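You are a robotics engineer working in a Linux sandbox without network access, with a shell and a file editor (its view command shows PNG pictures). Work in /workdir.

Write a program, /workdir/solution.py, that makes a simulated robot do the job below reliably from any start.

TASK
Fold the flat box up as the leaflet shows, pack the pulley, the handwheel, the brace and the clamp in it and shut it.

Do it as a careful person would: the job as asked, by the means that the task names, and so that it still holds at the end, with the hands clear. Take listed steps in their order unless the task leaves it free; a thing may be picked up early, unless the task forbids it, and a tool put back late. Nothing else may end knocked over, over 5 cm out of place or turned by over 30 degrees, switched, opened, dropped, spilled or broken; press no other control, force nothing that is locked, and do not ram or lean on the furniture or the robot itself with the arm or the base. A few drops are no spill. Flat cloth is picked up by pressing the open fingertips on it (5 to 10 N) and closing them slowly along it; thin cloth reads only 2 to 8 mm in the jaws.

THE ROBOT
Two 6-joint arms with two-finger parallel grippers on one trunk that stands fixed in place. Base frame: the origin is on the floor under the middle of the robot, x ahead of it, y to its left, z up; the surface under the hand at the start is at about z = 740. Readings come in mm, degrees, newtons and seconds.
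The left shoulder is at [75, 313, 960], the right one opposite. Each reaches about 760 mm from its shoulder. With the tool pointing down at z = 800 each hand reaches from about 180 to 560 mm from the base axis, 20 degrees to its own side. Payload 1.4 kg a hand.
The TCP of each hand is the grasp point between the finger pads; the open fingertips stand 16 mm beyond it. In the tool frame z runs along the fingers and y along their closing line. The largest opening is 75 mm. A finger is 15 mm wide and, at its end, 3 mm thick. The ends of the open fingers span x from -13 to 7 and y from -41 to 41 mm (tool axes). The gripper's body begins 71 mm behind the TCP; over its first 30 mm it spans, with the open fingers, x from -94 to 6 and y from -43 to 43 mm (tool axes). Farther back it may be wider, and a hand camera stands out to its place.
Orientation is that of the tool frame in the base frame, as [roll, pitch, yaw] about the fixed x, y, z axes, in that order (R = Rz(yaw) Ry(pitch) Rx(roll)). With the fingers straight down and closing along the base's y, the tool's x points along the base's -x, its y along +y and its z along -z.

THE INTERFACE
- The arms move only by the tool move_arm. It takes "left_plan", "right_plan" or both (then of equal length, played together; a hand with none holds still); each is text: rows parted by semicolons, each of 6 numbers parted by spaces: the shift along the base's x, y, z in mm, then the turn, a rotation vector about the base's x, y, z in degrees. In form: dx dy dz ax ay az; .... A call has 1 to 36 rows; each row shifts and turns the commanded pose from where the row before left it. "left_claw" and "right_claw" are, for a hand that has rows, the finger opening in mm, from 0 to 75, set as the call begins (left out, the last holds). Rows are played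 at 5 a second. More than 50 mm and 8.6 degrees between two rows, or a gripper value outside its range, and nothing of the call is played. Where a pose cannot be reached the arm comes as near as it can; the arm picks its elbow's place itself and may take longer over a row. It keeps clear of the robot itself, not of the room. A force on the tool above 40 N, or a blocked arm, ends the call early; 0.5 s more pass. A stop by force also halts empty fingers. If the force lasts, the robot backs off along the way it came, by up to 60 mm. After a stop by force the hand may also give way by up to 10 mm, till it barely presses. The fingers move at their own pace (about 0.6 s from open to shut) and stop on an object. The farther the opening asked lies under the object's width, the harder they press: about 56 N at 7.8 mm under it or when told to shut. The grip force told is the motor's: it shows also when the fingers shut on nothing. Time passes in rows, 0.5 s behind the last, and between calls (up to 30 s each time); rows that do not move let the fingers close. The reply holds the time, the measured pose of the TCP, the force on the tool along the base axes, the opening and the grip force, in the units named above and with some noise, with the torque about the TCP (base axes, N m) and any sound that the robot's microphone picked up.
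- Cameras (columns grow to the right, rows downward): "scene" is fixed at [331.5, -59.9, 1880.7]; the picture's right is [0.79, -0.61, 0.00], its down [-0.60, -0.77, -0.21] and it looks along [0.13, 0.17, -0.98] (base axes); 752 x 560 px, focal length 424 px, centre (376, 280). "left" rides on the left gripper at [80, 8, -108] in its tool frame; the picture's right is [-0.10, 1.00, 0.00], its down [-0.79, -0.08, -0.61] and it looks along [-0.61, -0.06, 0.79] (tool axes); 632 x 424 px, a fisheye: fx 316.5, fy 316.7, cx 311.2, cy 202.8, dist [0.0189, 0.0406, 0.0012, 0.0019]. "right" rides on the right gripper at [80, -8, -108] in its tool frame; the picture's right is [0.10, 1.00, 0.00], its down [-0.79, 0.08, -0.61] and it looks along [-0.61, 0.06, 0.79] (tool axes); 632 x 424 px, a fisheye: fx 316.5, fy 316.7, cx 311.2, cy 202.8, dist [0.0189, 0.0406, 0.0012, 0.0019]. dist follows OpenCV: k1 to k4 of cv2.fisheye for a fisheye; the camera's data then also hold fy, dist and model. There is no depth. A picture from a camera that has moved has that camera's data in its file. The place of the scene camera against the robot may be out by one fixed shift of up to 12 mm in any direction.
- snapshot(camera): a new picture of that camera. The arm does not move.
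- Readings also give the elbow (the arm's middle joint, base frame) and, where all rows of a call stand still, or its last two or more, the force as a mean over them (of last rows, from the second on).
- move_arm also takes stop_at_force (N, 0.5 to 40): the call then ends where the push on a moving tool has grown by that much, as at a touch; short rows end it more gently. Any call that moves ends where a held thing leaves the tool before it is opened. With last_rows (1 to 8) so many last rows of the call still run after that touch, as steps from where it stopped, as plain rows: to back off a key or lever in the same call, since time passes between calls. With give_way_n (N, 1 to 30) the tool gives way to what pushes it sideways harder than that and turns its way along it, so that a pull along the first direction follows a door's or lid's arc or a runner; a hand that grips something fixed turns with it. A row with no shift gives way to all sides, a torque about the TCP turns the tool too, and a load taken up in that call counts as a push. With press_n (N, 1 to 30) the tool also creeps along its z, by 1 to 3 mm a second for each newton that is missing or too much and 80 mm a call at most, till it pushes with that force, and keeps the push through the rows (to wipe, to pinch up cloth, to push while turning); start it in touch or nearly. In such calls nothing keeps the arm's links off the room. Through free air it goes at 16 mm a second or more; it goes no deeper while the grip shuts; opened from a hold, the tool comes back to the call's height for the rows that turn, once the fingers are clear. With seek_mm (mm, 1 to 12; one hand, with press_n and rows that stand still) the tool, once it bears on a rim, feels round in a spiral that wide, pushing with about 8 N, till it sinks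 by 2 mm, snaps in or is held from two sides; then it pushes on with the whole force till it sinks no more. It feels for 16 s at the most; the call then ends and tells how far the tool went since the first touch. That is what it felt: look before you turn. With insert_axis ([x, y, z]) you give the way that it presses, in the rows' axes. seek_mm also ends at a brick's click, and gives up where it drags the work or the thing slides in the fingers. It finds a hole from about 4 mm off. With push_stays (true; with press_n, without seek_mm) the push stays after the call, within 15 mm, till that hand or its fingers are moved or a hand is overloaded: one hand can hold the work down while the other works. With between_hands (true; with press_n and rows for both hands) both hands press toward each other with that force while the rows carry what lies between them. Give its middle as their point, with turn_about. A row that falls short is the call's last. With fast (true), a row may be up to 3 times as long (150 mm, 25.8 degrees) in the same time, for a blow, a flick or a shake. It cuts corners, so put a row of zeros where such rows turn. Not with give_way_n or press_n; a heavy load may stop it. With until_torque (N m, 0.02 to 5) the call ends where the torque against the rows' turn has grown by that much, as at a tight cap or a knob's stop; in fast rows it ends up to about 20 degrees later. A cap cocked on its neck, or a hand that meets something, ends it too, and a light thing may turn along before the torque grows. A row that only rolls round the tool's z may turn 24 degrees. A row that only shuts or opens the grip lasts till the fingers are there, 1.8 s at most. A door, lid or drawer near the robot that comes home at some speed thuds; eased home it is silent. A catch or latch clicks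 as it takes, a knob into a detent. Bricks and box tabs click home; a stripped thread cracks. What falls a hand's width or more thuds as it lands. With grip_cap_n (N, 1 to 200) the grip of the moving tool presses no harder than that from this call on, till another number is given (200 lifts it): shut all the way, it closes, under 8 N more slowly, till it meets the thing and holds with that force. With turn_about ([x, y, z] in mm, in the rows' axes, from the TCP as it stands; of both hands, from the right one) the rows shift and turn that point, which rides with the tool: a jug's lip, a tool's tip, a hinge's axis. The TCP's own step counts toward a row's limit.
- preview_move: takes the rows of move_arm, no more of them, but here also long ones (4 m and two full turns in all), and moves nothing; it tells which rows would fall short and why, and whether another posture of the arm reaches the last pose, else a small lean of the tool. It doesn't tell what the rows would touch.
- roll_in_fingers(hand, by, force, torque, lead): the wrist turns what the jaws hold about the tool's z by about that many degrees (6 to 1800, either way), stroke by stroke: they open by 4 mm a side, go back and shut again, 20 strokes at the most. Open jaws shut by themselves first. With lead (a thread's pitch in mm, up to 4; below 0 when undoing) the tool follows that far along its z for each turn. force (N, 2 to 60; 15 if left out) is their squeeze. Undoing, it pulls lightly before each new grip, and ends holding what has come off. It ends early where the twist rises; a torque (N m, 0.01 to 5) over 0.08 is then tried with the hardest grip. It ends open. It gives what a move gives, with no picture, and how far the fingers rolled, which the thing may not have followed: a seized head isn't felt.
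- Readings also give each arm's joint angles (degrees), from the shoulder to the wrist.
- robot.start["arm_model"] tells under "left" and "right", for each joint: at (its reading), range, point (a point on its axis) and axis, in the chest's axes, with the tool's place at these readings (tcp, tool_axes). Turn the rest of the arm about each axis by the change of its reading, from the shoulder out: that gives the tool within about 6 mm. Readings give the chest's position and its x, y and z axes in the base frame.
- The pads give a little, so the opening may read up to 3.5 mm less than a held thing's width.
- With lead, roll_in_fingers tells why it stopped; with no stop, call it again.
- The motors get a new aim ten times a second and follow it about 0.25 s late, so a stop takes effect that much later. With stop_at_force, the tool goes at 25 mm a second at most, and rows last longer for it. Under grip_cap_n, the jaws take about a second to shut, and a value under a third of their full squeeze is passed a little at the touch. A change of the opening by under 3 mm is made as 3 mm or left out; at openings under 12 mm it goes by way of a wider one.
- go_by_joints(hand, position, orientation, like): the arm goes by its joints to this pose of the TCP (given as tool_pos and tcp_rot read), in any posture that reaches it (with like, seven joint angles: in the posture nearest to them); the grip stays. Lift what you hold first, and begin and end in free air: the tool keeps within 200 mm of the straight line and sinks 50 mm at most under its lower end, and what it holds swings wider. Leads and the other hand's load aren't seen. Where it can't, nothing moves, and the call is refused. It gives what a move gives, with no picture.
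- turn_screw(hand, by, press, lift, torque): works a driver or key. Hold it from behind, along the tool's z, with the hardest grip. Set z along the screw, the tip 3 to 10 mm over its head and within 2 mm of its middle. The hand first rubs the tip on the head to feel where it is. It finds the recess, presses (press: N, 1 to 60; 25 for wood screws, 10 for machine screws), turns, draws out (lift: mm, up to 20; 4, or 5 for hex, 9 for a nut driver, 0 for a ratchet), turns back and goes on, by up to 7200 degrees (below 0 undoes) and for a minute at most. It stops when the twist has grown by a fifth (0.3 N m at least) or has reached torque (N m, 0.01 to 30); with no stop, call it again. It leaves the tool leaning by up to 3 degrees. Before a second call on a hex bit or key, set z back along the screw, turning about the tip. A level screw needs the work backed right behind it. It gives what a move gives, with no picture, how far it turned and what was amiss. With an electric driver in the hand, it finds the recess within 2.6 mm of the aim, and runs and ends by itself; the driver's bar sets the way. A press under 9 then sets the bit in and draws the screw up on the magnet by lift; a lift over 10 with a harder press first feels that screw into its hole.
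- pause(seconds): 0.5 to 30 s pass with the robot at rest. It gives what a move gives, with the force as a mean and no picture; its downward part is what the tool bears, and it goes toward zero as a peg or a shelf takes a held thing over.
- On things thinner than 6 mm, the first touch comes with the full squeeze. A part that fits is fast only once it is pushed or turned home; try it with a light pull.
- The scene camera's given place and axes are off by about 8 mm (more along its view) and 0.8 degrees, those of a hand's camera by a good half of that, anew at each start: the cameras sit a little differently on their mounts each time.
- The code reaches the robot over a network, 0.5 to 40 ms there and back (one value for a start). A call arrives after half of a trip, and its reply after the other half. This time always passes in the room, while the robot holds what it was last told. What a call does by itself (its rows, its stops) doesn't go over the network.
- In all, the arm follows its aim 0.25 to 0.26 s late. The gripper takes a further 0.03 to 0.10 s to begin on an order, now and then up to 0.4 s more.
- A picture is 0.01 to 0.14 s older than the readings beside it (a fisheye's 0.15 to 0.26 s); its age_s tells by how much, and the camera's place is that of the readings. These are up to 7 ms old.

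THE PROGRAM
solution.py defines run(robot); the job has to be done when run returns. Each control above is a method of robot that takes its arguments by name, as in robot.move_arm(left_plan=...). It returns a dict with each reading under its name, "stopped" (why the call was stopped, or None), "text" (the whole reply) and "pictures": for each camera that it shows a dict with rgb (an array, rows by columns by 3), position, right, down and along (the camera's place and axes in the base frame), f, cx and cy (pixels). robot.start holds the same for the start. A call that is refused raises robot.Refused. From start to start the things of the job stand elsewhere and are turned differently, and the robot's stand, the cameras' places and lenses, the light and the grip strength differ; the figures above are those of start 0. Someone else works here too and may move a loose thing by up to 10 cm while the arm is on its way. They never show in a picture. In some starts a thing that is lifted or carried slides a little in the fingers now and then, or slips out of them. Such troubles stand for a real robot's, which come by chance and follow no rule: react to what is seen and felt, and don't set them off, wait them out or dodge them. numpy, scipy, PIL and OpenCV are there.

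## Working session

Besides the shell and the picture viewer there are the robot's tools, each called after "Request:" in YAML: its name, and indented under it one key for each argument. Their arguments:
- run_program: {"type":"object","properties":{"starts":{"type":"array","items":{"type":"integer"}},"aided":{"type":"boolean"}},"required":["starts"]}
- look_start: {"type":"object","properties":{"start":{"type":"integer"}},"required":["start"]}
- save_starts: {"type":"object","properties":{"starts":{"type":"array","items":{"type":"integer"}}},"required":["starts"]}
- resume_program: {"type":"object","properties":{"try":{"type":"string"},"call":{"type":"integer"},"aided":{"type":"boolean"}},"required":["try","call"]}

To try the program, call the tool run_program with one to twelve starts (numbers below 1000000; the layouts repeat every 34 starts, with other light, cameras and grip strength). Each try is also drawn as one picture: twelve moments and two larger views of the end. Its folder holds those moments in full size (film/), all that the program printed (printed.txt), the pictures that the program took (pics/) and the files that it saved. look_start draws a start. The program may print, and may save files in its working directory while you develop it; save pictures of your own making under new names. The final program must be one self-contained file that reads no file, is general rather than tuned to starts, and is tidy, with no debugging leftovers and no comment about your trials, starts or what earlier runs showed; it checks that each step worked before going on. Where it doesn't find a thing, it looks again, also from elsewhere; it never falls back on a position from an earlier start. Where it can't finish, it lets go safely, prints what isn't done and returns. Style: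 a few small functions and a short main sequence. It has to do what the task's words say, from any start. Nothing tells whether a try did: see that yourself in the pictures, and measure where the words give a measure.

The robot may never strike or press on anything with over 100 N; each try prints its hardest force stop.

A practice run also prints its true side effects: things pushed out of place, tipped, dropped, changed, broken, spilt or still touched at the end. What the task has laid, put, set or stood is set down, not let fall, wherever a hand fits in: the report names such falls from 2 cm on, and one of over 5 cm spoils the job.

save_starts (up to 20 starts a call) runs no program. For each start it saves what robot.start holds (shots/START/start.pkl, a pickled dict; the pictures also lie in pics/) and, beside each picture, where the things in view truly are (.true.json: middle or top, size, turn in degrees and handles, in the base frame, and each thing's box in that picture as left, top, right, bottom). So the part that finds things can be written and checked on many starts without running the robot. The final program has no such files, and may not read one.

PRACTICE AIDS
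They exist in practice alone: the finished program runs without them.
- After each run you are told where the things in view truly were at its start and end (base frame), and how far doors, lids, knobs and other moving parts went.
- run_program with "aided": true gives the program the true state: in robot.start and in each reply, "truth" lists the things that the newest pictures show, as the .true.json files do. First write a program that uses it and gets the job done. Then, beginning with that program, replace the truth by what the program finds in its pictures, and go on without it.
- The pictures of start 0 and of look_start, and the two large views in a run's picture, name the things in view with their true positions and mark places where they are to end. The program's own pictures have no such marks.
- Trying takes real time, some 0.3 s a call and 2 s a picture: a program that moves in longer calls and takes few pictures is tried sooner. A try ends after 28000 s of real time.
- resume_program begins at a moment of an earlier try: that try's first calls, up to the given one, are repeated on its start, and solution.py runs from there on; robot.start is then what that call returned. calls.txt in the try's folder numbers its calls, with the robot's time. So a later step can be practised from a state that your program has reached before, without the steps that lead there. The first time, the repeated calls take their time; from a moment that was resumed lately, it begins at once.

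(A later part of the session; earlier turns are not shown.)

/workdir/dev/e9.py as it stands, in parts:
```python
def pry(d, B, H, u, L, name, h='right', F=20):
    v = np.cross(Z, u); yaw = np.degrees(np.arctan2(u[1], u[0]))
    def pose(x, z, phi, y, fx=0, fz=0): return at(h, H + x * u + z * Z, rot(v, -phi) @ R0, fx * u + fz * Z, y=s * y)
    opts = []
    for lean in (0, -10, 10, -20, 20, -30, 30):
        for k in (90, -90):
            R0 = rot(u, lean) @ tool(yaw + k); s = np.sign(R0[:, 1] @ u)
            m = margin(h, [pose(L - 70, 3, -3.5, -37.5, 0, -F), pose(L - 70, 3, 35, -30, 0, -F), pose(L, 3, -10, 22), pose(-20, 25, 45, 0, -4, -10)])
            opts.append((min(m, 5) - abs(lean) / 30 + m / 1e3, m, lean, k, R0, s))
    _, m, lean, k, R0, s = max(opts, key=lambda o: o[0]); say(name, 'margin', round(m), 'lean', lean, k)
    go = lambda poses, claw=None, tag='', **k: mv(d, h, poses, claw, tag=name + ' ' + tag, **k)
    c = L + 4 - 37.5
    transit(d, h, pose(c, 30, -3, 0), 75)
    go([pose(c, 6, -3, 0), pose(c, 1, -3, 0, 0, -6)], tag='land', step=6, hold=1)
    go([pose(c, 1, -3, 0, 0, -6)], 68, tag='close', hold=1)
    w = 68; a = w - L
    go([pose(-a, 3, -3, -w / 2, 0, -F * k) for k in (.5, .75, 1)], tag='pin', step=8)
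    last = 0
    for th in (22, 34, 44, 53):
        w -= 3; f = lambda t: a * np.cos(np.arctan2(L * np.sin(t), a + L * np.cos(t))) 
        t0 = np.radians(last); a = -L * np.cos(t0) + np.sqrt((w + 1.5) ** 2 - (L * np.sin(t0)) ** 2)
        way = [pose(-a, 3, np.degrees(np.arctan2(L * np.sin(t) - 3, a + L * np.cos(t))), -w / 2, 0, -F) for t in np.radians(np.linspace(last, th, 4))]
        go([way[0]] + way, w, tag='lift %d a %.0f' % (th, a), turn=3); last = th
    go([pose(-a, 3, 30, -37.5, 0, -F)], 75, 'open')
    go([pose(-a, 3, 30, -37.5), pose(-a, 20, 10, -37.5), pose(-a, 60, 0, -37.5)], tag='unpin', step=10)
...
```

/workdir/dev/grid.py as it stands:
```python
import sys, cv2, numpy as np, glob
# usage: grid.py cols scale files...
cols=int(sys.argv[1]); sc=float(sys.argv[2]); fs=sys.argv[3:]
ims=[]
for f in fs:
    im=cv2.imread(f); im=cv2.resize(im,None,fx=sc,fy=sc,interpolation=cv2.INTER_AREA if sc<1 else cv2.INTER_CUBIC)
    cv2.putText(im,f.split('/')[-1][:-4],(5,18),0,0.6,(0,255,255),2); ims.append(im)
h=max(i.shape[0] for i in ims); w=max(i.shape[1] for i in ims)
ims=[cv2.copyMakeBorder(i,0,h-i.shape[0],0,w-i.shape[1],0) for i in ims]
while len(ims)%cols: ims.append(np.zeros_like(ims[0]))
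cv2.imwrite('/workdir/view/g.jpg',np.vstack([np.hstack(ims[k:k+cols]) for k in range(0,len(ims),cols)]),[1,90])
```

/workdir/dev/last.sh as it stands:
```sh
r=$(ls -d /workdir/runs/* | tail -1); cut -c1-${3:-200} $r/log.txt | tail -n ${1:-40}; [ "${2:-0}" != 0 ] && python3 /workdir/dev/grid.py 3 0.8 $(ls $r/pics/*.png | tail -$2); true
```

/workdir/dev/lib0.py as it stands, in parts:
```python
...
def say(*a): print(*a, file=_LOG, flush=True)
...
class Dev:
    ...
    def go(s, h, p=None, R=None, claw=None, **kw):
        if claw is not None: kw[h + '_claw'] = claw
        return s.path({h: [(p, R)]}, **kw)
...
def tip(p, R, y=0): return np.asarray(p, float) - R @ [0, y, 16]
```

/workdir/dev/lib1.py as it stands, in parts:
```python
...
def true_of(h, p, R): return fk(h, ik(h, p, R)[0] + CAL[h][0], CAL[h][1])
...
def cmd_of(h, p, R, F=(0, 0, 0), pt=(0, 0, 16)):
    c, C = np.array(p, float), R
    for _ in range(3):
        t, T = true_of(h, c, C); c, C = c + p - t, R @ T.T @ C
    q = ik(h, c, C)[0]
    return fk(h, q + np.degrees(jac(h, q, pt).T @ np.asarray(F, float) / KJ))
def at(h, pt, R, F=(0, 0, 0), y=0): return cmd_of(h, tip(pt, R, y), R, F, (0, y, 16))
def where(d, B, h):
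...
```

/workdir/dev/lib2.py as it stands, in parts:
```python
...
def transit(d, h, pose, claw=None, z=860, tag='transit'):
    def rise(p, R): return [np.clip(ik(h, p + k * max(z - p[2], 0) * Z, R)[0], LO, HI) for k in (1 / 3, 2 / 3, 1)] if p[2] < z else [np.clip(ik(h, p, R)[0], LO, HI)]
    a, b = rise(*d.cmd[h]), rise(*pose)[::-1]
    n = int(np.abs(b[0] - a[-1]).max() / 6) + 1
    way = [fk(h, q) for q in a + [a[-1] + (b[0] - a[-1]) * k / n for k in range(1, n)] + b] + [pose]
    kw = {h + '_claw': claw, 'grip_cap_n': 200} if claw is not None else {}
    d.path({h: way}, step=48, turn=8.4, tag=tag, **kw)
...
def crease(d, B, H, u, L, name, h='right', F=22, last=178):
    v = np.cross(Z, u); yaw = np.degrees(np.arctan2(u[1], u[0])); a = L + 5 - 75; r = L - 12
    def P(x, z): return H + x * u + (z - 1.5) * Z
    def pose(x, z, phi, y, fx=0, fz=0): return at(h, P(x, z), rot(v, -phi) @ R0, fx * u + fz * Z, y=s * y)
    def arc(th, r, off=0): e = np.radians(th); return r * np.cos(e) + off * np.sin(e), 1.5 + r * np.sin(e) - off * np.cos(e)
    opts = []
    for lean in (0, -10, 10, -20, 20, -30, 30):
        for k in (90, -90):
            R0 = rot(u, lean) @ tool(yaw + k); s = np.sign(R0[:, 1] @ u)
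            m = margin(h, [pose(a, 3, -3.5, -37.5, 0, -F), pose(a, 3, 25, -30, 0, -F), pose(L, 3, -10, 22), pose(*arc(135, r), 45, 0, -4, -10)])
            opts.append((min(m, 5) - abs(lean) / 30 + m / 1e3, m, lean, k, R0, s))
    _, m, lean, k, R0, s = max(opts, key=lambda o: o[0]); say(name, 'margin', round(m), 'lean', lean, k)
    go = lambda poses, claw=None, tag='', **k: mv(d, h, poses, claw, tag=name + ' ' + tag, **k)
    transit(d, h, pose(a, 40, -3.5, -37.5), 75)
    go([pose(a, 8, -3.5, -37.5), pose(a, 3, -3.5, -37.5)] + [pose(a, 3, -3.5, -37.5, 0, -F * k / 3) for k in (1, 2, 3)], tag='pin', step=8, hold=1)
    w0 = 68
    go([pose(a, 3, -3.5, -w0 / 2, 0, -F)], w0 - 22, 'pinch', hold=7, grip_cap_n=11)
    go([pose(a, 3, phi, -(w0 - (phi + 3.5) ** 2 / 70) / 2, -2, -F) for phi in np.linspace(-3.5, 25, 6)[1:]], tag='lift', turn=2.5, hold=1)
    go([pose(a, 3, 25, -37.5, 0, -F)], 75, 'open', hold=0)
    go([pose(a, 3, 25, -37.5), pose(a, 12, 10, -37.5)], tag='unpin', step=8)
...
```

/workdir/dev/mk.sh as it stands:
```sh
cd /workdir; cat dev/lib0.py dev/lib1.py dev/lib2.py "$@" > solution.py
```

Request:
resume_program:
  try: "024_start5"
  call: 8
  aided: true

```text
start 5: the program ran to its end; ended at 115 s after 50 calls; force stops 0; side effects: none; picture: runs/025_start5/film.png
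truly, at the start (base frame, mm): flat box middle [483.0, -30.0, 741.0], turned 174.0 degrees; pulley middle [395.0, 237.0, 753.0], turned 27.0 degrees; flat box inside top [483.0, -31.0, 743.0], turned 174.0 degrees; handwheel middle [465.0, 272.0, 753.0], turned 37.0 degrees; brace middle [360.0, 306.0, 753.0], turned 19.0 degrees; clamp middle [429.0, 342.0, 753.0], turned 52.0 degrees; order tray middle [412.0, 289.0, 745.0], turned 27.0 degrees; flat box right side middle [363.0, -16.0, 741.0], turned to 0.0 degrees (shut 90.0, open 0.0); flat box right back ear middle [351.0, -123.0, 741.0], turned to 0.0 degrees (shut 90.0, open 0.0); flat box right front ear middle [375.0, 93.0, 741.0], turned to -0.0 degrees (shut 90.0, open 0.0); flat box right lid wing middle [349.0, -230.0, 741.0], turned to 0.0 degrees (shut 90.0, open 0.0); flat box inner wall middle [501.0, 132.0, 741.0], turned to 0.0 degrees (shut 90.0, open 0.0); flat box back wall middle [471.0, -137.0, 741.0], turned to -0.0 degrees (shut 90.0, open 0.0); flat box wall top middle [498.0, 105.0, 741.0], turned to -0.0 degrees (shut 90.0, open 0.0); flat box front wall middle [495.0, 78.0, 741.0], turned to -0.0 degrees (shut 90.0, open 0.0); flat box lid middle [459.0, -240.0, 741.0], turned to 0.0 degrees (shut 90.0, open 0.0)
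truly, at the end (base frame, mm): flat box middle [393.0, -129.0, 742.0], turned 174.0 degrees; pulley middle [395.0, 237.0, 753.0], turned 27.0 degrees; flat box inside top [393.0, -131.0, 743.0], turned 174.0 degrees; handwheel middle [465.0, 272.0, 753.0], turned 37.0 degrees; brace middle [360.0, 306.0, 753.0], turned 19.0 degrees; clamp middle [429.0, 342.0, 753.0], turned 52.0 degrees; flat box lid flap middle [360.0, -437.0, 742.0], turned to 1.4 degrees (shut 90.0, open 0.0); flat box lid middle [371.0, -339.0, 741.0], turned to 0.0 degrees (shut 90.0, open 0.0); flat box right lid wing middle [260.0, -331.0, 742.0], turned to 0.3 degrees (shut 90.0, open 0.0); flat box left lid wing middle [480.0, -354.0, 742.0], turned to 0.4 degrees (shut 90.0, open 0.0); flat box back wall middle [381.0, -237.0, 742.0], turned to -0.0 degrees (shut 90.0, open 0.0); folded teal t-shirt middle [461.0, -641.0, 771.0], turned -89.0 degrees; flat box right back ear middle [262.0, -224.0, 742.0], turned to 0.4 degrees (shut 90.0, open 0.0); flat box left back ear middle [501.0, -249.0, 742.0], turned to 0.3 degrees (shut 90.0, open 0.0); folded teal t-shirt middle [470.0, -637.0, 750.0], turned -91.0 degrees; order tray middle [412.0, 289.0, 745.0], turned 27.0 degrees
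truly, parts that move: flat box right side turns from 90 (shut) to 0 (open) degrees: 0 at the start, 0 to 0.6 on the way, 0.6 at the end; flat box right back ear turns from 90 (shut) to 0 (open) degrees: 0 at the start, 0 to 0.4 on the way, 0.4 at the end; flat box right front ear turns from 90 (shut) to 0 (open) degrees: -0 at the start, -0 to -0 on the way, -0 at the end; flat box right lid wing turns from 90 (shut) to 0 (open) degrees: 0 at the start, 0 to 0.3 on the way, 0.3 at the end; flat box inner wall turns from 90 (shut) to 0 (open) degrees: 0 at the start, 0 to 0 on the way, 0 at the end; flat box back wall turns from 90 (shut) to 0 (open) degrees: -0 at the start, -0.1 to 0.1 on the way, -0 at the end; flat box wall top turns from 90 (shut) to 0 (open) degrees: -0 at the start, -0 to -0 on the way, 0 at the end; flat box front wall turns from 90 (shut) to 0 (open) degrees: -0 at the start, -0 to 0.2 on the way, 0.2 at the end
```

```bash
cd /workdir; sh dev/last.sh 70 | sed 's/  */ /g' | grep -v transit
```

```text
far margin 11 lean 0 -90
10 far land r tip [-110 32 -1] F [-4 -1 -5] w 74.9 g 0 
11 far close r tip [-111 32 -1] F [-4 1 -4] w 67.7 g 0 
12 far pin r tip [-112 34 -3] F [ -7 -2 -17] w 67.3 g 0 
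13 far lift 22 a 18 r tip [-109 32 6] F [ 2 1 -14] w 64.1 g 0 
14 far lift 34 a 16 r tip [-106 33 10] F [ 1 0 -14] w 60.5 g 0 
15 far lift 44 a 14 r tip [-103 33 13] F [ 0 -1 -19] w 60.5 g 0 
16 far lift 53 a 12 r tip [-99 33 14] F [ -4 -2 -22] w 55.4 g 0 
17 far open r tip [-112 34 16] F [ -1 0 -19] w 74.2 g 0 
18 far unpin r tip [-123 31 60] F [-4 -2 1] w 74.9 g 0 
near margin 9 lean -10 -90
20 near land r tip [113 31 -1] F [ 1 0 -1] w 74.9 g 0 
21 near close r tip [113 32 -1] F [-1 0 -5] w 68.4 g 2 
22 near pin r tip [115 32 -2] F [ -2 -2 -17] w 68.0 g 2 
23 near lift 22 a 18 r tip [113 32 8] F [ -3 0 -16] w 64.8 g 0 
24 near lift 34 a 16 r tip [110 32 12] F [ -3 0 -15] w 61.2 g 0 
25 near lift 44 a 14 r tip [106 32 15] F [ -3 0 -16] w 57.2 g 0 
26 near lift 53 a 12 r tip [103 31 19] F [ -2 0 -20] w 57.2 g 0 
27 near open r tip [115 31 19] F [ 2 1 -20] w 74.2 g 0 
28 near unpin r tip [122 30 59] F [2 1 0] w 74.9 g 0 
farwing margin 21 lean 0 90
30 farwing land r tip [-98 227 0] F [-2 -1 -6] w 74.9 g 0 
31 farwing close r tip [-100 227 -1] F [ 3 -1 -6] w 68.0 g 1 
32 farwing pin r tip [-101 226 -3] F [ -1 1 -18] w 68.0 g 0 
33 farwing lift 22 a 28 r tip [-99 226 5] F [ 2 0 -17] w 64.8 g 0 
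34 farwing lift 34 a 26 r tip [-96 226 8] F [ 2 0 -17] w 61.2 g 0 
35 farwing lift 44 a 25 r tip [-92 227 11] F [ -1 1 -17] w 57.6 g 0 
36 farwing lift 53 a 23 r tip [-91 227 13] F [ 1 -1 -16] w 57.6 g 0 
37 farwing open r tip [-98 227 17] F [ -2 1 -16] w 73.8 g 0 
38 farwing unpin r tip [-108 229 60] F [-5 1 1] w 74.5 g 0 
nearwing margin 14 lean 0 -90
40 nearwing land r tip [101 226 0] F [-1 0 -2] w 74.5 g 0 
41 nearwing close r tip [100 225 0] F [-1 -1 -2] w 68.4 g 0 
42 nearwing pin r tip [106 224 -2] F [ -1 0 -13] w 68.4 g 0 
43 nearwing lift 22 a 28 r tip [103 225 6] F [-3 1 -8] w 65.2 g 0 
44 nearwing lift 34 a 26 r tip [100 224 10] F [ -4 1 -11] w 61.6 g 0 
45 nearwing lift 44 a 25 r tip [ 98 224 12] F [ -5 1 -14] w 58.0 g 0 
46 nearwing lift 53 a 23 r tip [ 95 224 14] F [ -4 1 -15] w 54.4 g 0 
47 nearwing open r tip [104 224 19] F [ 2 1 -15] w 74.2 g 0 
48 nearwing unpin r tip [106 228 59] F [3 0 1] w 74.9 g 0 
flap margin 44 lean 0 90
50 flap land r tip [ -2 298 0] F [-3 1 -4] w 74.9 g 0 
51 flap close r tip [ -3 299 0] F [ 1 -1 -2] w 68.0 g 0 
52 flap pin r tip [ -2 301 -1] F [ 1 1 -15] w 67.7 g 0 
53 flap lift 22 a 27 r tip [ -3 298 6] F [ 1 -2 -13] w 64.4 g 0 {'lid flap': 1.6}
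54 flap lift 34 a 25 r tip [ -3 295 10] F [ -2 -1 -13] w 61.2 g 0 
55 flap lift 44 a 24 r tip [ -3 293 12] F [ -3 -1 -14] w 57.6 g 0 
56 flap lift 53 a 22 r tip [ -3 291 15] F [ -1 -2 -16] w 57.2 g 0 
57 flap open r tip [ -3 300 19] F [ 0 1 -16] w 74.2 g 0 
58 flap unpin r tip [ 1 306 59] F [-2 1 1] w 74.9 g 0 
```

```bash
cd /workdir; ls runs/022_start5/pics; python3 - <<'E'
import cv2, numpy as np
a=cv2.imread('start0/pics/000_right.png'); b=cv2.imread(sorted(__import__('glob').glob('runs/022_start5/pics/*right.png'))[-1])
o=np.hstack([cv2.resize(x,None,fx=1.5,fy=1.5,interpolation=cv2.INTER_CUBIC) for x in (a,b)])
o=(255*(o/255.)**.7).astype(np.uint8); cv2.imwrite('view/a.jpg',o)
E
```

```text
002_scene.json
002_scene.png
028_right.json
028_right.png
```

View /workdir/view/a.jpg

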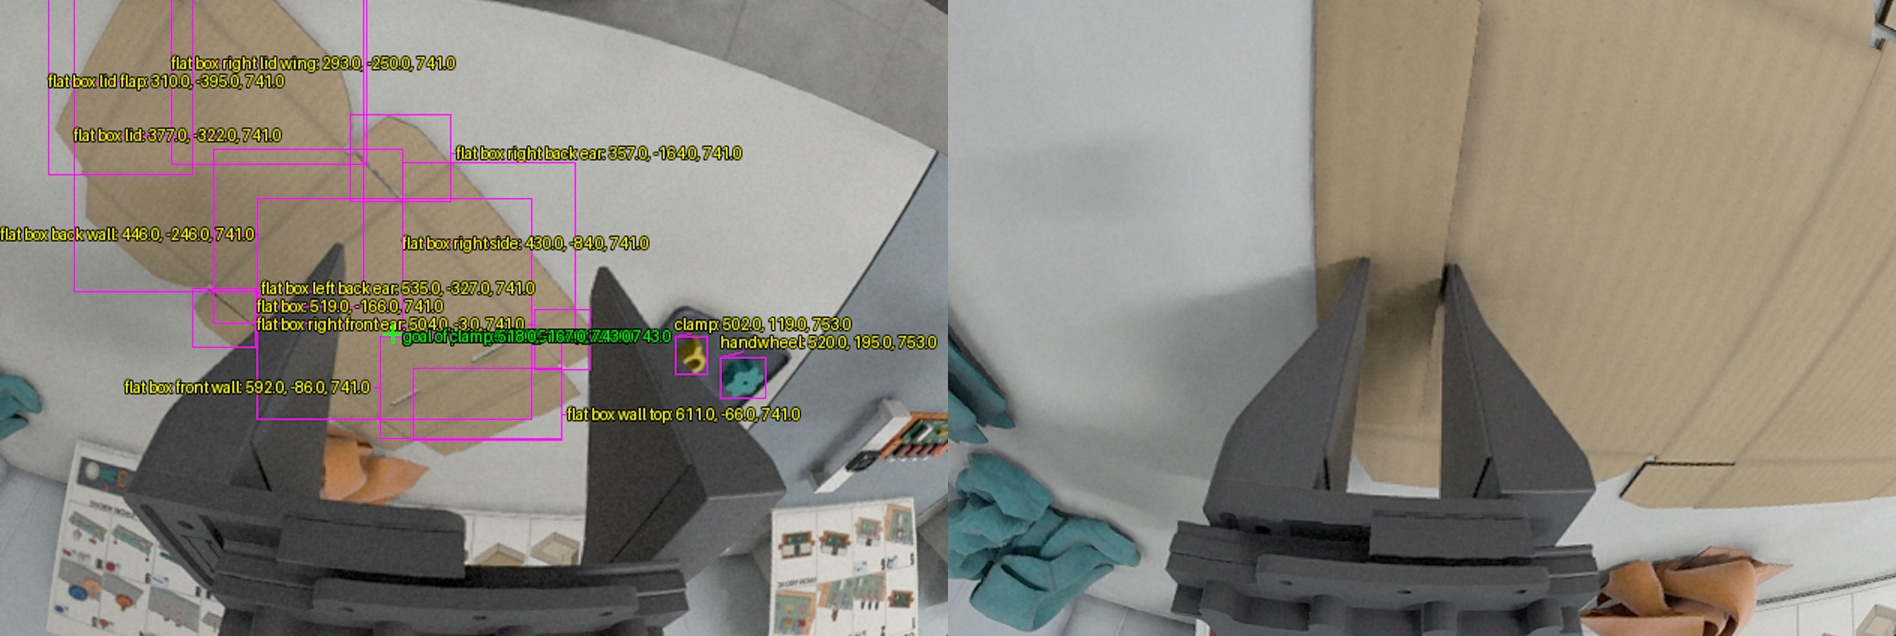

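View /workdir/runs/025_start5/film.png

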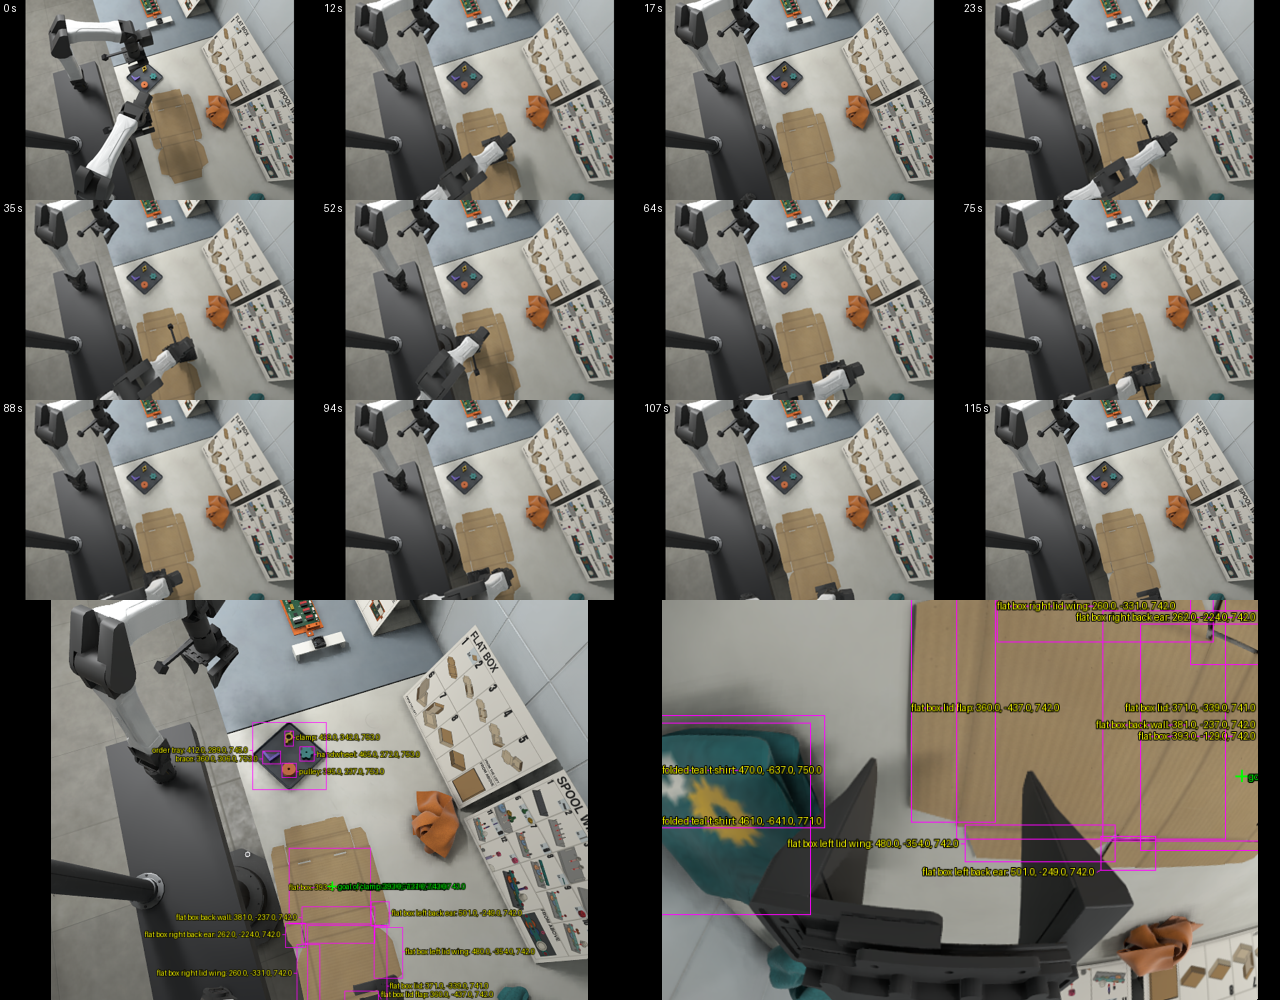

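```bash
cd /workdir; python3 - <<'E'
s=open('dev/e9.py').read()
a=s.index("    c = L + 4"); b=s.index("def run")
s=s[:a]+'''    a = L + 5 - 75
    transit(d, h, pose(a, 30, -4, -37.5), 75)
    go([pose(a, 8, -4, -37.5), pose(a, 3, -4, -37.5)] + [pose(a, 3, -4, -37.5, 0, -F * k / 3) for k in (1, 2, 3)], tag='pin', step=8)
    for top in (18, 27):
        go([pose(a, 3, -4, -34.5, 0, -F)], 46, 'pinch', hold=6, grip_cap_n=11)
        w0 = d.last[h + '_gripper_width']
        go([pose(a, 3, phi, -(w0 - (phi + 4) ** 2 / 90) / 2, -1, -F) for phi in np.linspace(-4, top, 5)[1:]], tag='lift', turn=8)
        go([pose(a, 3, top, -37.5, 0, -F)], 75, 'open', grip_cap_n=200)
        if top < 20: go([pose(a, 3, phi, -37.5, 0, -F) for phi in (8, -4)], tag='back', turn=6)
    go([pose(a, 3, top, -37.5), pose(a, 20, 10, -37.5), pose(a, 60, 0, -37.5)], tag='unpin', step=10)
'''+s[b:]
open('dev/e9.py','w').write(s)
E
sh dev/mk.sh dev/e9.py
```

```text
(no output)
```

Request:
resume_program:
  try: "024_start5"
  call: 8
  aided: true

```text
start 5: the program ran to its end; ended at 127 s after 51 calls; force stops 0; side effects: none; picture: runs/026_start5/film.png
truly, at the start (base frame, mm): flat box middle [483.0, -30.0, 741.0], turned 174.0 degrees; pulley middle [395.0, 237.0, 753.0], turned 27.0 degrees; flat box inside top [483.0, -31.0, 743.0], turned 174.0 degrees; handwheel middle [465.0, 272.0, 753.0], turned 37.0 degrees; brace middle [360.0, 306.0, 753.0], turned 19.0 degrees; clamp middle [429.0, 342.0, 753.0], turned 52.0 degrees; order tray middle [412.0, 289.0, 745.0], turned 27.0 degrees; flat box right side middle [363.0, -16.0, 741.0], turned to 0.0 degrees (shut 90.0, open 0.0); flat box right back ear middle [351.0, -123.0, 741.0], turned to 0.0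 degrees (shut 90.0, open 0.0); flat box right front ear middle [375.0, 93.0, 741.0], turned to -0.0 degrees (shut 90.0, open 0.0); flat box right lid wing middle [349.0, -230.0, 741.0], turned to 0.0 degrees (shut 90.0, open 0.0); flat box inner wall middle [501.0, 132.0, 741.0], turned to 0.0 degrees (shut 90.0, open 0.0); flat box back wall middle [471.0, -137.0, 741.0], turned to -0.0 degrees (shut 90.0, open 0.0); flat box wall top middle [498.0, 105.0, 741.0], turned to -0.0 degrees (shut 90.0, open 0.0); flat box front wall middle [495.0, 78.0, 741.0], turned to -0.0 degrees (shut 90.0, open 0.0); flat box lid middle [459.0, -240.0, 741.0], turned to 0.0 degrees (shut 90.0, open 0.0)
truly, at the end (base frame, mm): flat box middle [401.0, -129.0, 742.0], turned 170.0 degrees; pulley middle [395.0, 237.0, 753.0], turned 27.0 degrees; flat box inside top [401.0, -130.0, 743.0], turned 170.0 degrees; handwheel middle [465.0, 272.0, 753.0], turned 37.0 degrees; brace middle [360.0, 306.0, 753.0], turned 19.0 degrees; clamp middle [429.0, 342.0, 753.0], turned 52.0 degrees; flat box lid flap middle [347.0, -433.0, 745.0], turned to 10.1 degrees (shut 90.0, open 0.0); flat box lid middle [364.0, -337.0, 741.0], turned to 0.0 degrees (shut 90.0, open 0.0); flat box right lid wing middle [256.0, -320.0, 747.0], turned to 16.2 degrees (shut 90.0, open 0.0); flat box left lid wing middle [472.0, -359.0, 743.0], turned to 4.0 degrees (shut 90.0, open 0.0); flat box back wall middle [382.0, -235.0, 742.0], turned to -0.0 degrees (shut 90.0, open 0.0); flat box right back ear middle [265.0, -214.0, 749.0], turned to 0.3 degrees (shut 90.0, open 0.0); flat box left back ear middle [501.0, -256.0, 746.0], turned to 0.3 degrees (shut 90.0, open 0.0); folded teal t-shirt middle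 [461.0, -641.0, 771.0], turned -89.0 degrees; folded teal t-shirt middle [470.0, -637.0, 750.0], turned -91.0 degrees; flat box right side middle [284.0, -108.0, 748.0], turned to 16.6 degrees (shut 90.0, open 0.0)
truly, parts that move: flat box right side turns from 90 (shut) to 0 (open) degrees: 0 at the start, 0 to 41.9 on the way, 16.6 at the end; flat box right back ear turns from 90 (shut) to 0 (open) degrees: 0 at the start, 0 to 0.4 on the way, 0.3 at the end; flat box right front ear turns from 90 (shut) to 0 (open) degrees: -0 at the start, -0 to 0.2 on the way, 0.2 at the end; flat box right lid wing turns from 90 (shut) to 0 (open) degrees: 0 at the start, 0 to 42.8 on the way, 16.2 at the end; flat box inner wall turns from 90 (shut) to 0 (open) degrees: 0 at the start, 0 to 0 on the way, -0 at the end; flat box back wall turns from 90 (shut) to 0 (open) degrees: -0 at the start, -0.1 to 0.2 on the way, -0 at the end; flat box wall top turns from 90 (shut) to 0 (open) degrees: -0 at the start, -0 to -0 on the way, -0 at the end; flat box front wall turns from 90 (shut) to 0 (open) degrees: -0 at the start, -0 to 0.5 on the way, 0.5 at the end
```

```bash
cd /workdir; sh dev/last.sh 70 | sed 's/  */ /g' | grep -v -e transit -e unpin -e back
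```

```text
far margin 11 lean 0 -90
10 far pin r tip [-114 34 -3] F [ -3 -1 -19] w 74.5 g 0 
11 far pinch r tip [-116 32 -4] F [ -1 -2 -18] w 58.0 g 11 
12 far lift r tip [-105 34 6] F [ 4 0 -10] w 46.1 g 0 {'left side': 5.9}
13 far open r tip [-118 35 11] F [ 3 1 -14] w 74.5 g 0 
15 far pinch r tip [-115 33 -3] F [ -2 -2 -17] w 54.4 g 10 
16 far lift r tip [-97 34 9] F [ 5 -1 -11] w 46.4 g 0 {'left side': 10.4}
17 far open r tip [-110 36 16] F [ 1 1 -11] w 74.5 g 0 
near margin 9 lean 0 -90
20 near pin r tip [119 28 -3] F [ 0 0 -15] w 74.9 g 0 
21 near pinch r tip [114 29 -3] F [ -1 3 -16] w 61.6 g 10 
22 near lift r tip [107 27 8] F [ -5 -1 -12] w 47.9 g 0 {'right side': 7.9}
23 near open r tip [120 27 13] F [ -1 0 -13] w 74.2 g 0 
25 near pinch r tip [115 28 -2] F [ 0 1 -16] w 52.6 g 11 
26 near lift r tip [103 28 11] F [ -8 1 -15] w 47.2 g 4 {'right side': 41.9}
27 near open r tip [116 27 18] F [ 1 2 -15] w 74.2 g 0 {'right side': 16.6}
farwing margin 22 lean 0 -90
31 farwing pin r tip [-99 229 -2] F [ -4 0 -19] w 74.5 g 0 
32 farwing pinch r tip [-101 229 -3] F [ 0 0 -18] w 63.7 g 10 
33 farwing lift r tip [-89 230 7] F [ 2 1 -7] w 45.4 g 0 
34 farwing open r tip [-101 229 12] F [ 0 0 -9] w 74.5 g 0 
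36 farwing pinch r tip [-103 228 -3] F [ -2 -1 -18] w 61.9 g 8 
37 farwing lift r tip [-84 231 10] F [ 4 0 -8] w 46.8 g 0 {'left lid wing': 4.0}
38 farwing open r tip [-95 230 16] F [ 1 0 -11] w 74.2 g 0 
nearwing margin 12 lean 0 -90
41 nearwing pin r tip [109 224 -3] F [ 0 0 -13] w 74.9 g 0 
42 nearwing pinch r tip [104 225 -3] F [ 0 1 -13] w 56.2 g 10 
43 nearwing lift r tip [ 91 224 8] F [-4 0 -9] w 47.2 g 0 {'right lid wing': 6.0}
44 nearwing open r tip [104 223 12] F [ -1 0 -13] w 74.5 g 0 
46 nearwing pinch r tip [102 224 -2] F [ 0 2 -13] w 48.2 g 8 
47 nearwing lift r tip [ 88 224 11] F [ -7 0 -17] w 45.0 g 0 {'right lid wing': 42.8}
48 nearwing open r tip [101 223 18] F [ -1 -1 -12] w 74.2 g 0 {'right lid wing': 16.2}
flap margin 45 lean 0 90
51 flap pin r tip [ 0 300 -2] F [ 3 4 -18] w 74.5 g 0 
52 flap pinch r tip [ 0 301 -2] F [ 0 0 -17] w 64.8 g 8 
53 flap lift r tip [ -2 292 9] F [ -3 -4 -12] w 53.6 g 0 {'lid flap': 5.5}
54 flap open r tip [ -2 302 13] F [ 2 -1 -14] w 74.2 g 0 
56 flap pinch r tip [ -1 302 -2] F [ 0 -1 -17] w 61.9 g 11 
57 flap lift r tip [ -3 284 11] F [ -2 -5 -12] w 45.4 g 0 {'lid flap': 10.1}
58 flap open r tip [ -3 297 18] F [ 3 -1 -12] w 73.8 g 0 
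```

```bash
cd /workdir; python3 - <<'E'
s=open('dev/e9.py').read()
a=s.index("    a = L + 5"); b=s.index("def run")
s=s[:a]+'''    a = L + 5 - 75; F = 24; fx = -7
    transit(d, h, pose(a, 30, -4, -37.5), 75)
    go([pose(a, 8, -4, -37.5), pose(a, 3, -4, -37.5)] + [pose(a, 3, -4, -37.5, 0, -F * k / 3) for k in (1, 2, 3)], tag='pin', step=8)
    go([pose(a, 3, -4, -35.5, fx / 2, -F), pose(a, 3, -4, -34.5, fx, -F)], 40, 'pinch', hold=3, grip_cap_n=14)
    w0 = d.last[h + '_gripper_width']; top = 24
    way = [pose(a, 3, phi, -(w0 - (phi + 4) ** 2 / 90) / 2, fx, -F) for phi in np.linspace(-4, top, 8)[1:]]
    if name in ('far', 'farwing', 'flap'):
        for p in way:
            go([p], tag='lift', turn=8); say('      tilt', np.degrees(np.arcsin(s * true_of(h, *d.pose(h))[1][2, 1])).round(1))
    else: go(way, tag='lift', turn=8)
    go([pose(a, 3, top, -37.5, 0, -F)], 75, 'open', grip_cap_n=200)
    go([pose(a, 3, top, -37.5), pose(a, 20, 10, -37.5), pose(a, 60, 0, -37.5)], tag='unpin', step=10)
'''+s[b:]
open('dev/e9.py','w').write(s)
E
sh dev/mk.sh dev/e9.py
```

```text
(no output)
```

Request:
resume_program:
  try: "024_start5"
  call: 8
  aided: true

```text
start 5: the program ran to its end; ended at 117 s after 49 calls; force stops 0; side effects: none; picture: runs/027_start5/film.png
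truly, at the start (base frame, mm): flat box middle [483.0, -30.0, 741.0], turned 174.0 degrees; pulley middle [395.0, 237.0, 753.0], turned 27.0 degrees; flat box inside top [483.0, -31.0, 743.0], turned 174.0 degrees; handwheel middle [465.0, 272.0, 753.0], turned 37.0 degrees; brace middle [360.0, 306.0, 753.0], turned 19.0 degrees; clamp middle [429.0, 342.0, 753.0], turned 52.0 degrees; order tray middle [412.0, 289.0, 745.0], turned 27.0 degrees; flat box right side middle [363.0, -16.0, 741.0], turned to 0.0 degrees (shut 90.0, open 0.0); flat box right back ear middle [351.0, -123.0, 741.0], turned to 0.0 degrees (shut 90.0, open 0.0); flat box right front ear middle [375.0, 93.0, 741.0], turned to -0.0 degrees (shut 90.0, open 0.0); flat box right lid wing middle [349.0, -230.0, 741.0], turned to 0.0 degrees (shut 90.0, open 0.0); flat box inner wall middle [501.0, 132.0, 741.0], turned to 0.0 degrees (shut 90.0, open 0.0); flat box back wall middle [471.0, -137.0, 741.0], turned to -0.0 degrees (shut 90.0, open 0.0); flat box wall top middle [498.0, 105.0, 741.0], turned to -0.0 degrees (shut 90.0, open 0.0); flat box front wall middle [495.0, 78.0, 741.0], turned to -0.0 degrees (shut 90.0, open 0.0); flat box lid middle [459.0, -240.0, 741.0], turned to 0.0 degrees (shut 90.0, open 0.0)
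truly, at the end (base frame, mm): flat box middle [408.0, -116.0, 742.0], turned 177.0 degrees; pulley middle [395.0, 237.0, 753.0], turned 27.0 degrees; flat box inside top [408.0, -117.0, 743.0], turned 177.0 degrees; handwheel middle [465.0, 272.0, 753.0], turned 37.0 degrees; brace middle [360.0, 306.0, 753.0], turned 19.0 degrees; clamp middle [429.0, 342.0, 753.0], turned 52.0 degrees; flat box lid flap middle [390.0, -424.0, 747.0], turned to 16.7 degrees (shut 90.0, open 0.0); flat box lid middle [396.0, -327.0, 741.0], turned to 0.0 degrees (shut 90.0, open 0.0); flat box right lid wing middle [285.0, -324.0, 742.0], turned to 0.9 degrees (shut 90.0, open 0.0); flat box left lid wing middle [505.0, -336.0, 747.0], turned to 15.8 degrees (shut 90.0, open 0.0); flat box back wall middle [402.0, -224.0, 742.0], turned to -0.0 degrees (shut 90.0, open 0.0); flat box right back ear middle [282.0, -217.0, 745.0], turned to 0.3 degrees (shut 90.0, open 0.0); folded teal t-shirt middle [461.0, -641.0, 771.0], turned -89.0 degrees; folded teal t-shirt middle [470.0, -637.0, 750.0], turned -91.0 degrees; flat box left back ear middle [522.0, -230.0, 745.0], turned to 0.2 degrees (shut 90.0, open 0.0); order tray middle [412.0, 289.0, 745.0], turned 27.0 degrees
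truly, parts that move: flat box right side turns from 90 (shut) to 0 (open) degrees: 0 at the start, 0 to 29.6 on the way, 9.1 at the end; flat box right back ear turns from 90 (shut) to 0 (open) degrees: 0 at the start, 0 to 0.4 on the way, 0.3 at the end; flat box right front ear turns from 90 (shut) to 0 (open) degrees: -0 at the start, -0 to 0.4 on the way, 0.3 at the end; flat box right lid wing turns from 90 (shut) to 0 (open) degrees: 0 at the start, 0 to 1.2 on the way, 0.9 at the end; flat box inner wall turns from 90 (shut) to 0 (open) degrees: 0 at the start, 0 to 0 on the way, -0 at the end; flat box back wall turns from 90 (shut) to 0 (open) degrees: -0 at the start, -0.2 to 0.2 on the way, -0 at the end; flat box wall top turns from 90 (shut) to 0 (open) degrees: -0 at the start, -0.1 to -0 on the way, -0.1 at the end; flat box front wall turns from 90 (shut) to 0 (open) degrees: -0 at the start, -0 to 0.6 on the way, 0.3 at the end
```

```bash
cd /workdir; sh dev/last.sh 100 | sed 's/  */ /g' | grep -v -e transit -e unpin -e back | tr '\n' '|' | sed 's/| tilt/ tilt/g' | tr '|' '\n'
```

```text
far margin 11 lean 0 -90
10 far pin r tip [-113 33 -3] F [ -8 -3 -24] w 74.2 g 0 
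11 far pinch r tip [-110 32 -6] F [ 1 -1 -21] w 59.8 g 13 
12 far lift r tip [-107 32 -3] F [ 9 0 -18] w 59.8 g 11 {'left side': 5.6} tilt 0.5
13 far lift r tip [-104 33 -2] F [ 8 0 -18] w 59.4 g 10 {'left side': 9.9} tilt 4.0
14 far lift r tip [-99 33 0] F [ 5 0 -17] w 59.0 g 16 {'left side': 13.6} tilt 6.9
15 far lift r tip [-95 33 1] F [ 5 -2 -18] w 58.0 g 10 {'left side': 18.0} tilt 10.6
16 far lift r tip [-95 33 3] F [ 7 0 -19] w 56.5 g 12 {'left side': 22.6} tilt 14.4
17 far lift r tip [-89 34 2] F [ 6 1 -17] w 42.8 g 0 {'left side': 7.9} tilt 17.8
18 far lift r tip [-86 34 3] F [ 7 0 -17] w 38.9 g 0  tilt 21.3
19 far open r tip [-107 36 13] F [ -3 -1 -20] w 74.2 g 0 
near margin 9 lean 0 -90
22 near pin r tip [118 28 -3] F [ 0 0 -16] w 74.9 g 1 
23 near pinch r tip [109 27 -3] F [ -5 -1 -12] w 63.0 g 14 
24 near lift r tip [86 23 8] F [ -4 3 -25] w 55.4 g 13 {'right side': 29.6}
25 near open r tip [99 22 12] F [ 3 1 -23] w 74.2 g 0 {'right side': 9.1}
farwing margin 22 lean 0 -90
29 farwing pin r tip [-101 230 -3] F [ -8 0 -22] w 74.2 g 0 
30 farwing pinch r tip [-97 229 -4] F [ 6 0 -18] w 64.1 g 15 
31 farwing lift r tip [-96 229 -2] F [ 8 0 -18] w 63.7 g 13 {'left lid wing': 6.5} tilt 0.4
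32 farwing lift r tip [-92 229 0] F [ 7 0 -18] w 63.4 g 11 {'left lid wing': 12.2} tilt 3.9
33 farwing lift r tip [-89 229 1] F [ 9 1 -15] w 62.6 g 8 {'left lid wing': 17.2} tilt 7.0
34 farwing lift r tip [-85 229 3] F [ 7 0 -16] w 61.9 g 13 {'left lid wing': 23.3} tilt 10.6
35 farwing lift r tip [-84 229 5] F [ 9 0 -17] w 61.2 g 9 {'left lid wing': 29.6} tilt 14.4
36 farwing lift r tip [-83 229 6] F [ 8 0 -16] w 59.8 g 9 {'left lid wing': 35.8} tilt 18.3
37 farwing lift r tip [-76 229 5] F [ 6 -1 -16] w 45.7 g 0 {'left lid wing': 15.8} tilt 21.5
38 farwing open r tip [-92 228 13] F [ -1 -1 -17] w 74.2 g 0 
nearwing margin 13 lean 0 -90
41 nearwing pin r tip [109 224 -3] F [ 0 2 -14] w 74.9 g 0 
42 nearwing pinch r tip [ 84 213 -2] F [-1 1 -1] w 53.3 g 0 
43 nearwing lift r tip [ 52 215 4] F [ -2 7 -32] w 41.0 g 0 
44 nearwing open r tip [ 72 215 9] F [ 3 4 -28] w 74.5 g 0 
flap margin 40 lean 0 90
47 flap pin r tip [ -2 302 -2] F [ 2 6 -20] w 74.5 g 0 
48 flap pinch r tip [ -3 299 -2] F [ 0 -3 -19] w 65.9 g 11 
49 flap lift r tip [ -3 297 -1] F [ -1 -7 -19] w 65.9 g 9 {'lid flap': 5.3} tilt 0.8
50 flap lift r tip [ -4 294 2] F [ 0 -7 -18] w 65.2 g 16 {'lid flap': 11.2} tilt 4.2
51 flap lift r tip [ -4 292 4] F [ 0 -9 -18] w 64.4 g 11 {'lid flap': 17.2} tilt 7.8
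52 flap lift r tip [ -4 289 6] F [ 1 -7 -17] w 62.6 g 11 {'lid flap': 23.6} tilt 11.6
53 flap lift r tip [ -4 288 7] F [ -3 -7 -16] w 60.8 g 11 {'lid flap': 29.5} tilt 15.4
54 flap lift r tip [ -4 287 9] F [ 1 -7 -20] w 59.0 g 10 {'lid flap': 36.1} tilt 19.6
55 flap lift r tip [ -4 286 11] F [ 0 -7 -18] w 55.4 g 8 {'lid flap': 42.5} tilt 24.0
56 flap open r tip [ -4 297 16] F [ 1 -1 -17] w 73.8 g 0 {'lid flap': 16.7}
```

```bash
cd /workdir; python3 - <<'E'
s=open('dev/lib1.py').read()
s=s.replace("def at(h, pt, R, F=(0, 0, 0), y=0): return cmd_of(h, tip(pt, R, y), R, F, (0, y, 16))","def at(h, pt, R, F=(0, 0, 0), y=0): return cmd_of(h, tip(pt + 0.11 * np.asarray(F) - 1.5 * Z, R, y), R, F, (0, y, 16))")
open('dev/lib1.py','w').write(s)
s=open('dev/e9.py').read()
a=s.index("    a = L + 5"); b=s.index("def run")
s=s[:a]+'''    a = L - 75; F = 23; fx = -4
    transit(d, h, pose(L + 6, 30, -5, 37.5), 75)
    go([pose(L + 6, 5, -5, 37.5), pose(L + 6, 0, -5, 37.5, 0, -2), pose(L - 2, 0, -5, 37.5, -2, -3)], tag='touch', step=5)
    a -= 2
    go([pose(a + 75, 0, -3, 37.5, -2, -3)] + [pose(a, 3, -3, -37.5, -2, -F * k / 3) for k in (1, 2, 3)], tag='pin', step=8)
    go([pose(a, 3, -3, -36.5, fx, -F)], 40, 'pinch', hold=2, grip_cap_n=14)
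    w0 = d.last[h + '_gripper_width']; top = 28
    way = [pose(a, 3, phi, -(w0 - (phi + 3) ** 2 / 90) / 2, fx, -F) for phi in np.linspace(-3, top, 21)[1:]]
    go(way[:10], tag='lift'); go(way[10:], tag='lift')
    go([pose(a, 3, top, -37.5, 0, -F)], 75, 'open', grip_cap_n=200)
    go([pose(a, 3, top, -37.5), pose(a, 20, 10, -37.5), pose(a, 60, 0, -37.5)], tag='unpin', step=10)
'''+s[b:]
open('dev/e9.py','w').write(s)
E
sh dev/mk.sh dev/e9.py
```

```text
(no output)
```

Request:
resume_program:
  try: "024_start5"
  call: 8
  aided: true

```text
start 5: the program ran to its end; ended at 122 s after 40 calls; force stops 0; side effects: none; picture: runs/028_start5/film.png
truly, at the start (base frame, mm): flat box middle [483.0, -30.0, 741.0], turned 174.0 degrees; pulley middle [395.0, 237.0, 753.0], turned 27.0 degrees; flat box inside top [483.0, -31.0, 743.0], turned 174.0 degrees; handwheel middle [465.0, 272.0, 753.0], turned 37.0 degrees; brace middle [360.0, 306.0, 753.0], turned 19.0 degrees; clamp middle [429.0, 342.0, 753.0], turned 52.0 degrees; order tray middle [412.0, 289.0, 745.0], turned 27.0 degrees; flat box right side middle [363.0, -16.0, 741.0], turned to 0.0 degrees (shut 90.0, open 0.0); flat box right back ear middle [351.0, -123.0, 741.0], turned to 0.0 degrees (shut 90.0, open 0.0); flat box right front ear middle [375.0, 93.0, 741.0], turned to -0.0 degrees (shut 90.0, open 0.0); flat box right lid wing middle [349.0, -230.0, 741.0], turned to 0.0 degrees (shut 90.0, open 0.0); flat box inner wall middle [501.0, 132.0, 741.0], turned to 0.0 degrees (shut 90.0, open 0.0); flat box back wall middle [471.0, -137.0, 741.0], turned to -0.0 degrees (shut 90.0, open 0.0); flat box wall top middle [498.0, 105.0, 741.0], turned to -0.0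 degrees (shut 90.0, open 0.0); flat box front wall middle [495.0, 78.0, 741.0], turned to -0.0 degrees (shut 90.0, open 0.0); flat box lid middle [459.0, -240.0, 741.0], turned to 0.0 degrees (shut 90.0, open 0.0)
truly, at the end (base frame, mm): flat box middle [392.0, -110.0, 742.0], turned 174.0 degrees; pulley middle [395.0, 237.0, 753.0], turned 27.0 degrees; flat box inside top [392.0, -112.0, 743.0], turned 174.0 degrees; handwheel middle [465.0, 272.0, 753.0], turned 37.0 degrees; brace middle [360.0, 306.0, 753.0], turned 19.0 degrees; clamp middle [429.0, 342.0, 753.0], turned 52.0 degrees; flat box lid flap middle [359.0, -416.0, 750.0], turned to 24.3 degrees (shut 90.0, open 0.0); flat box lid middle [370.0, -320.0, 741.0], turned to 0.0 degrees (shut 90.0, open 0.0); flat box right lid wing middle [261.0, -312.0, 749.0], turned to 23.9 degrees (shut 90.0, open 0.0); flat box left lid wing middle [478.0, -335.0, 748.0], turned to 20.5 degrees (shut 90.0, open 0.0); flat box back wall middle [381.0, -218.0, 742.0], turned to -0.0 degrees (shut 90.0, open 0.0); flat box right back ear middle [262.0, -205.0, 749.0], turned to 0.3 degrees (shut 90.0, open 0.0); flat box left back ear middle [500.0, -230.0, 747.0], turned to 0.2 degrees (shut 90.0, open 0.0); folded teal t-shirt middle [461.0, -641.0, 771.0], turned -89.0 degrees; folded teal t-shirt middle [470.0, -637.0, 750.0], turned -91.0 degrees; order tray middle [412.0, 289.0, 745.0], turned 27.0 degrees
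truly, parts that move: flat box right side turns from 90 (shut) to 0 (open) degrees: 0 at the start, 0 to 46.3 on the way, 19.1 at the end; flat box right back ear turns from 90 (shut) to 0 (open) degrees: 0 at the start, 0 to 0.4 on the way, 0.3 at the end; flat box right front ear turns from 90 (shut) to 0 (open) degrees: -0 at the start, -0 to 0.2 on the way, 0.2 at the end; flat box right lid wing turns from 90 (shut) to 0 (open) degrees: 0 at the start, 0 to 55.4 on the way, 23.9 at the end; flat box inner wall turns from 90 (shut) to 0 (open) degrees: 0 at the start, 0 to 0 on the way, -0 at the end; flat box back wall turns from 90 (shut) to 0 (open) degrees: -0 at the start, -0.2 to 0.2 on the way, -0 at the end; flat box wall top turns from 90 (shut) to 0 (open) degrees: -0 at the start, -0 to -0 on the way, -0 at the end; flat box front wall turns from 90 (shut) to 0 (open) degrees: -0 at the start, -0 to 0.4 on the way, 0.3 at the end
```

```bash
cd /workdir; sh dev/last.sh 100 | sed 's/  */ /g' | grep -v -e transit -e unpin -e back
```

```text
far margin 12 lean 0 -90
10 far touch r tip [-109 30 0] F [ 7 1 -3] w 74.9 g 0 
11 far pin r tip [-109 31 -5] F [ 1 0 -24] w 74.9 g 0 
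12 far pinch r tip [-105 32 -6] F [ 1 -2 -24] w 69.5 g 15 
13 far lift r tip [-101 32 3] F [ 5 -1 -23] w 67.7 g 13 {'left side': 23.4}
14 far lift r tip [-88 34 5] F [ 7 3 -11] w 38.9 g 0 {'left side': 13.7}
15 far open r tip [-105 35 15] F [ -1 -1 -18] w 73.8 g 0 
near margin 7 lean 0 -90
18 near touch r tip [99 28 1] F [1 3 2] w 74.9 g 0 
19 near pin r tip [102 27 -4] F [ -6 2 -25] w 74.5 g 0 
20 near pinch r tip [101 27 -4] F [ -9 3 -24] w 73.4 g 10 
21 near lift r tip [99 27 6] F [ -7 2 -26] w 71.6 g 8 {'right side': 21.7}
22 near lift r tip [94 28 14] F [ -3 1 -28] w 64.8 g 9 {'right side': 46.3}
23 near open r tip [100 27 16] F [ 2 2 -26] w 73.8 g 0 {'right side': 19.1}
farwing margin 23 lean 0 90
26 farwing touch r tip [-97 228 0] F [ 6 0 -3] w 74.9 g 1 
27 farwing pin r tip [-96 228 -4] F [ 1 0 -25] w 74.5 g 0 
28 farwing pinch r tip [-92 228 -4] F [ 4 1 -24] w 71.3 g 14 
29 farwing lift r tip [-88 228 5] F [ 4 1 -24] w 68.8 g 16 {'left lid wing': 29.9}
30 farwing lift r tip [-78 226 7] F [ 5 -1 -14] w 45.7 g 0 {'left lid wing': 20.5}
31 farwing open r tip [-92 226 16] F [ 0 -1 -18] w 74.2 g 0 
nearwing margin 14 lean 0 90
34 nearwing touch r tip [ 83 231 2] F [-2 1 -1] w 74.9 g 0 
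35 nearwing pin r tip [ 89 234 -4] F [ -3 -1 -24] w 74.9 g 0 
36 nearwing pinch r tip [ 85 233 -4] F [ -5 -4 -21] w 68.0 g 15 
37 nearwing lift r tip [ 83 234 5] F [ -6 -3 -28] w 65.5 g 10 {'right lid wing': 29.3}
38 nearwing lift r tip [ 78 233 12] F [ -4 -2 -25] w 56.5 g 8 {'right lid wing': 55.4}
39 nearwing open r tip [ 87 233 17] F [ 3 -3 -24] w 73.4 g 0 {'right lid wing': 23.9}
flap margin 45 lean 0 90
42 flap touch r tip [ -1 295 1] F [ 2 -4 -3] w 74.9 g 2 
43 flap pin r tip [ -1 296 -3] F [ -1 -2 -27] w 74.5 g 0 
44 flap pinch r tip [ -1 294 -3] F [ 0 -5 -26] w 70.6 g 15 
45 flap lift r tip [ -1 291 7] F [ -2 -5 -23] w 68.0 g 11 {'lid flap': 28.8}
46 flap lift r tip [ -2 286 13] F [ -4 -7 -18] w 50.0 g 5 {'lid flap': 46.9}
47 flap open r tip [ -3 298 19] F [ -2 -2 -18] w 74.2 g 0 {'lid flap': 24.3}
```

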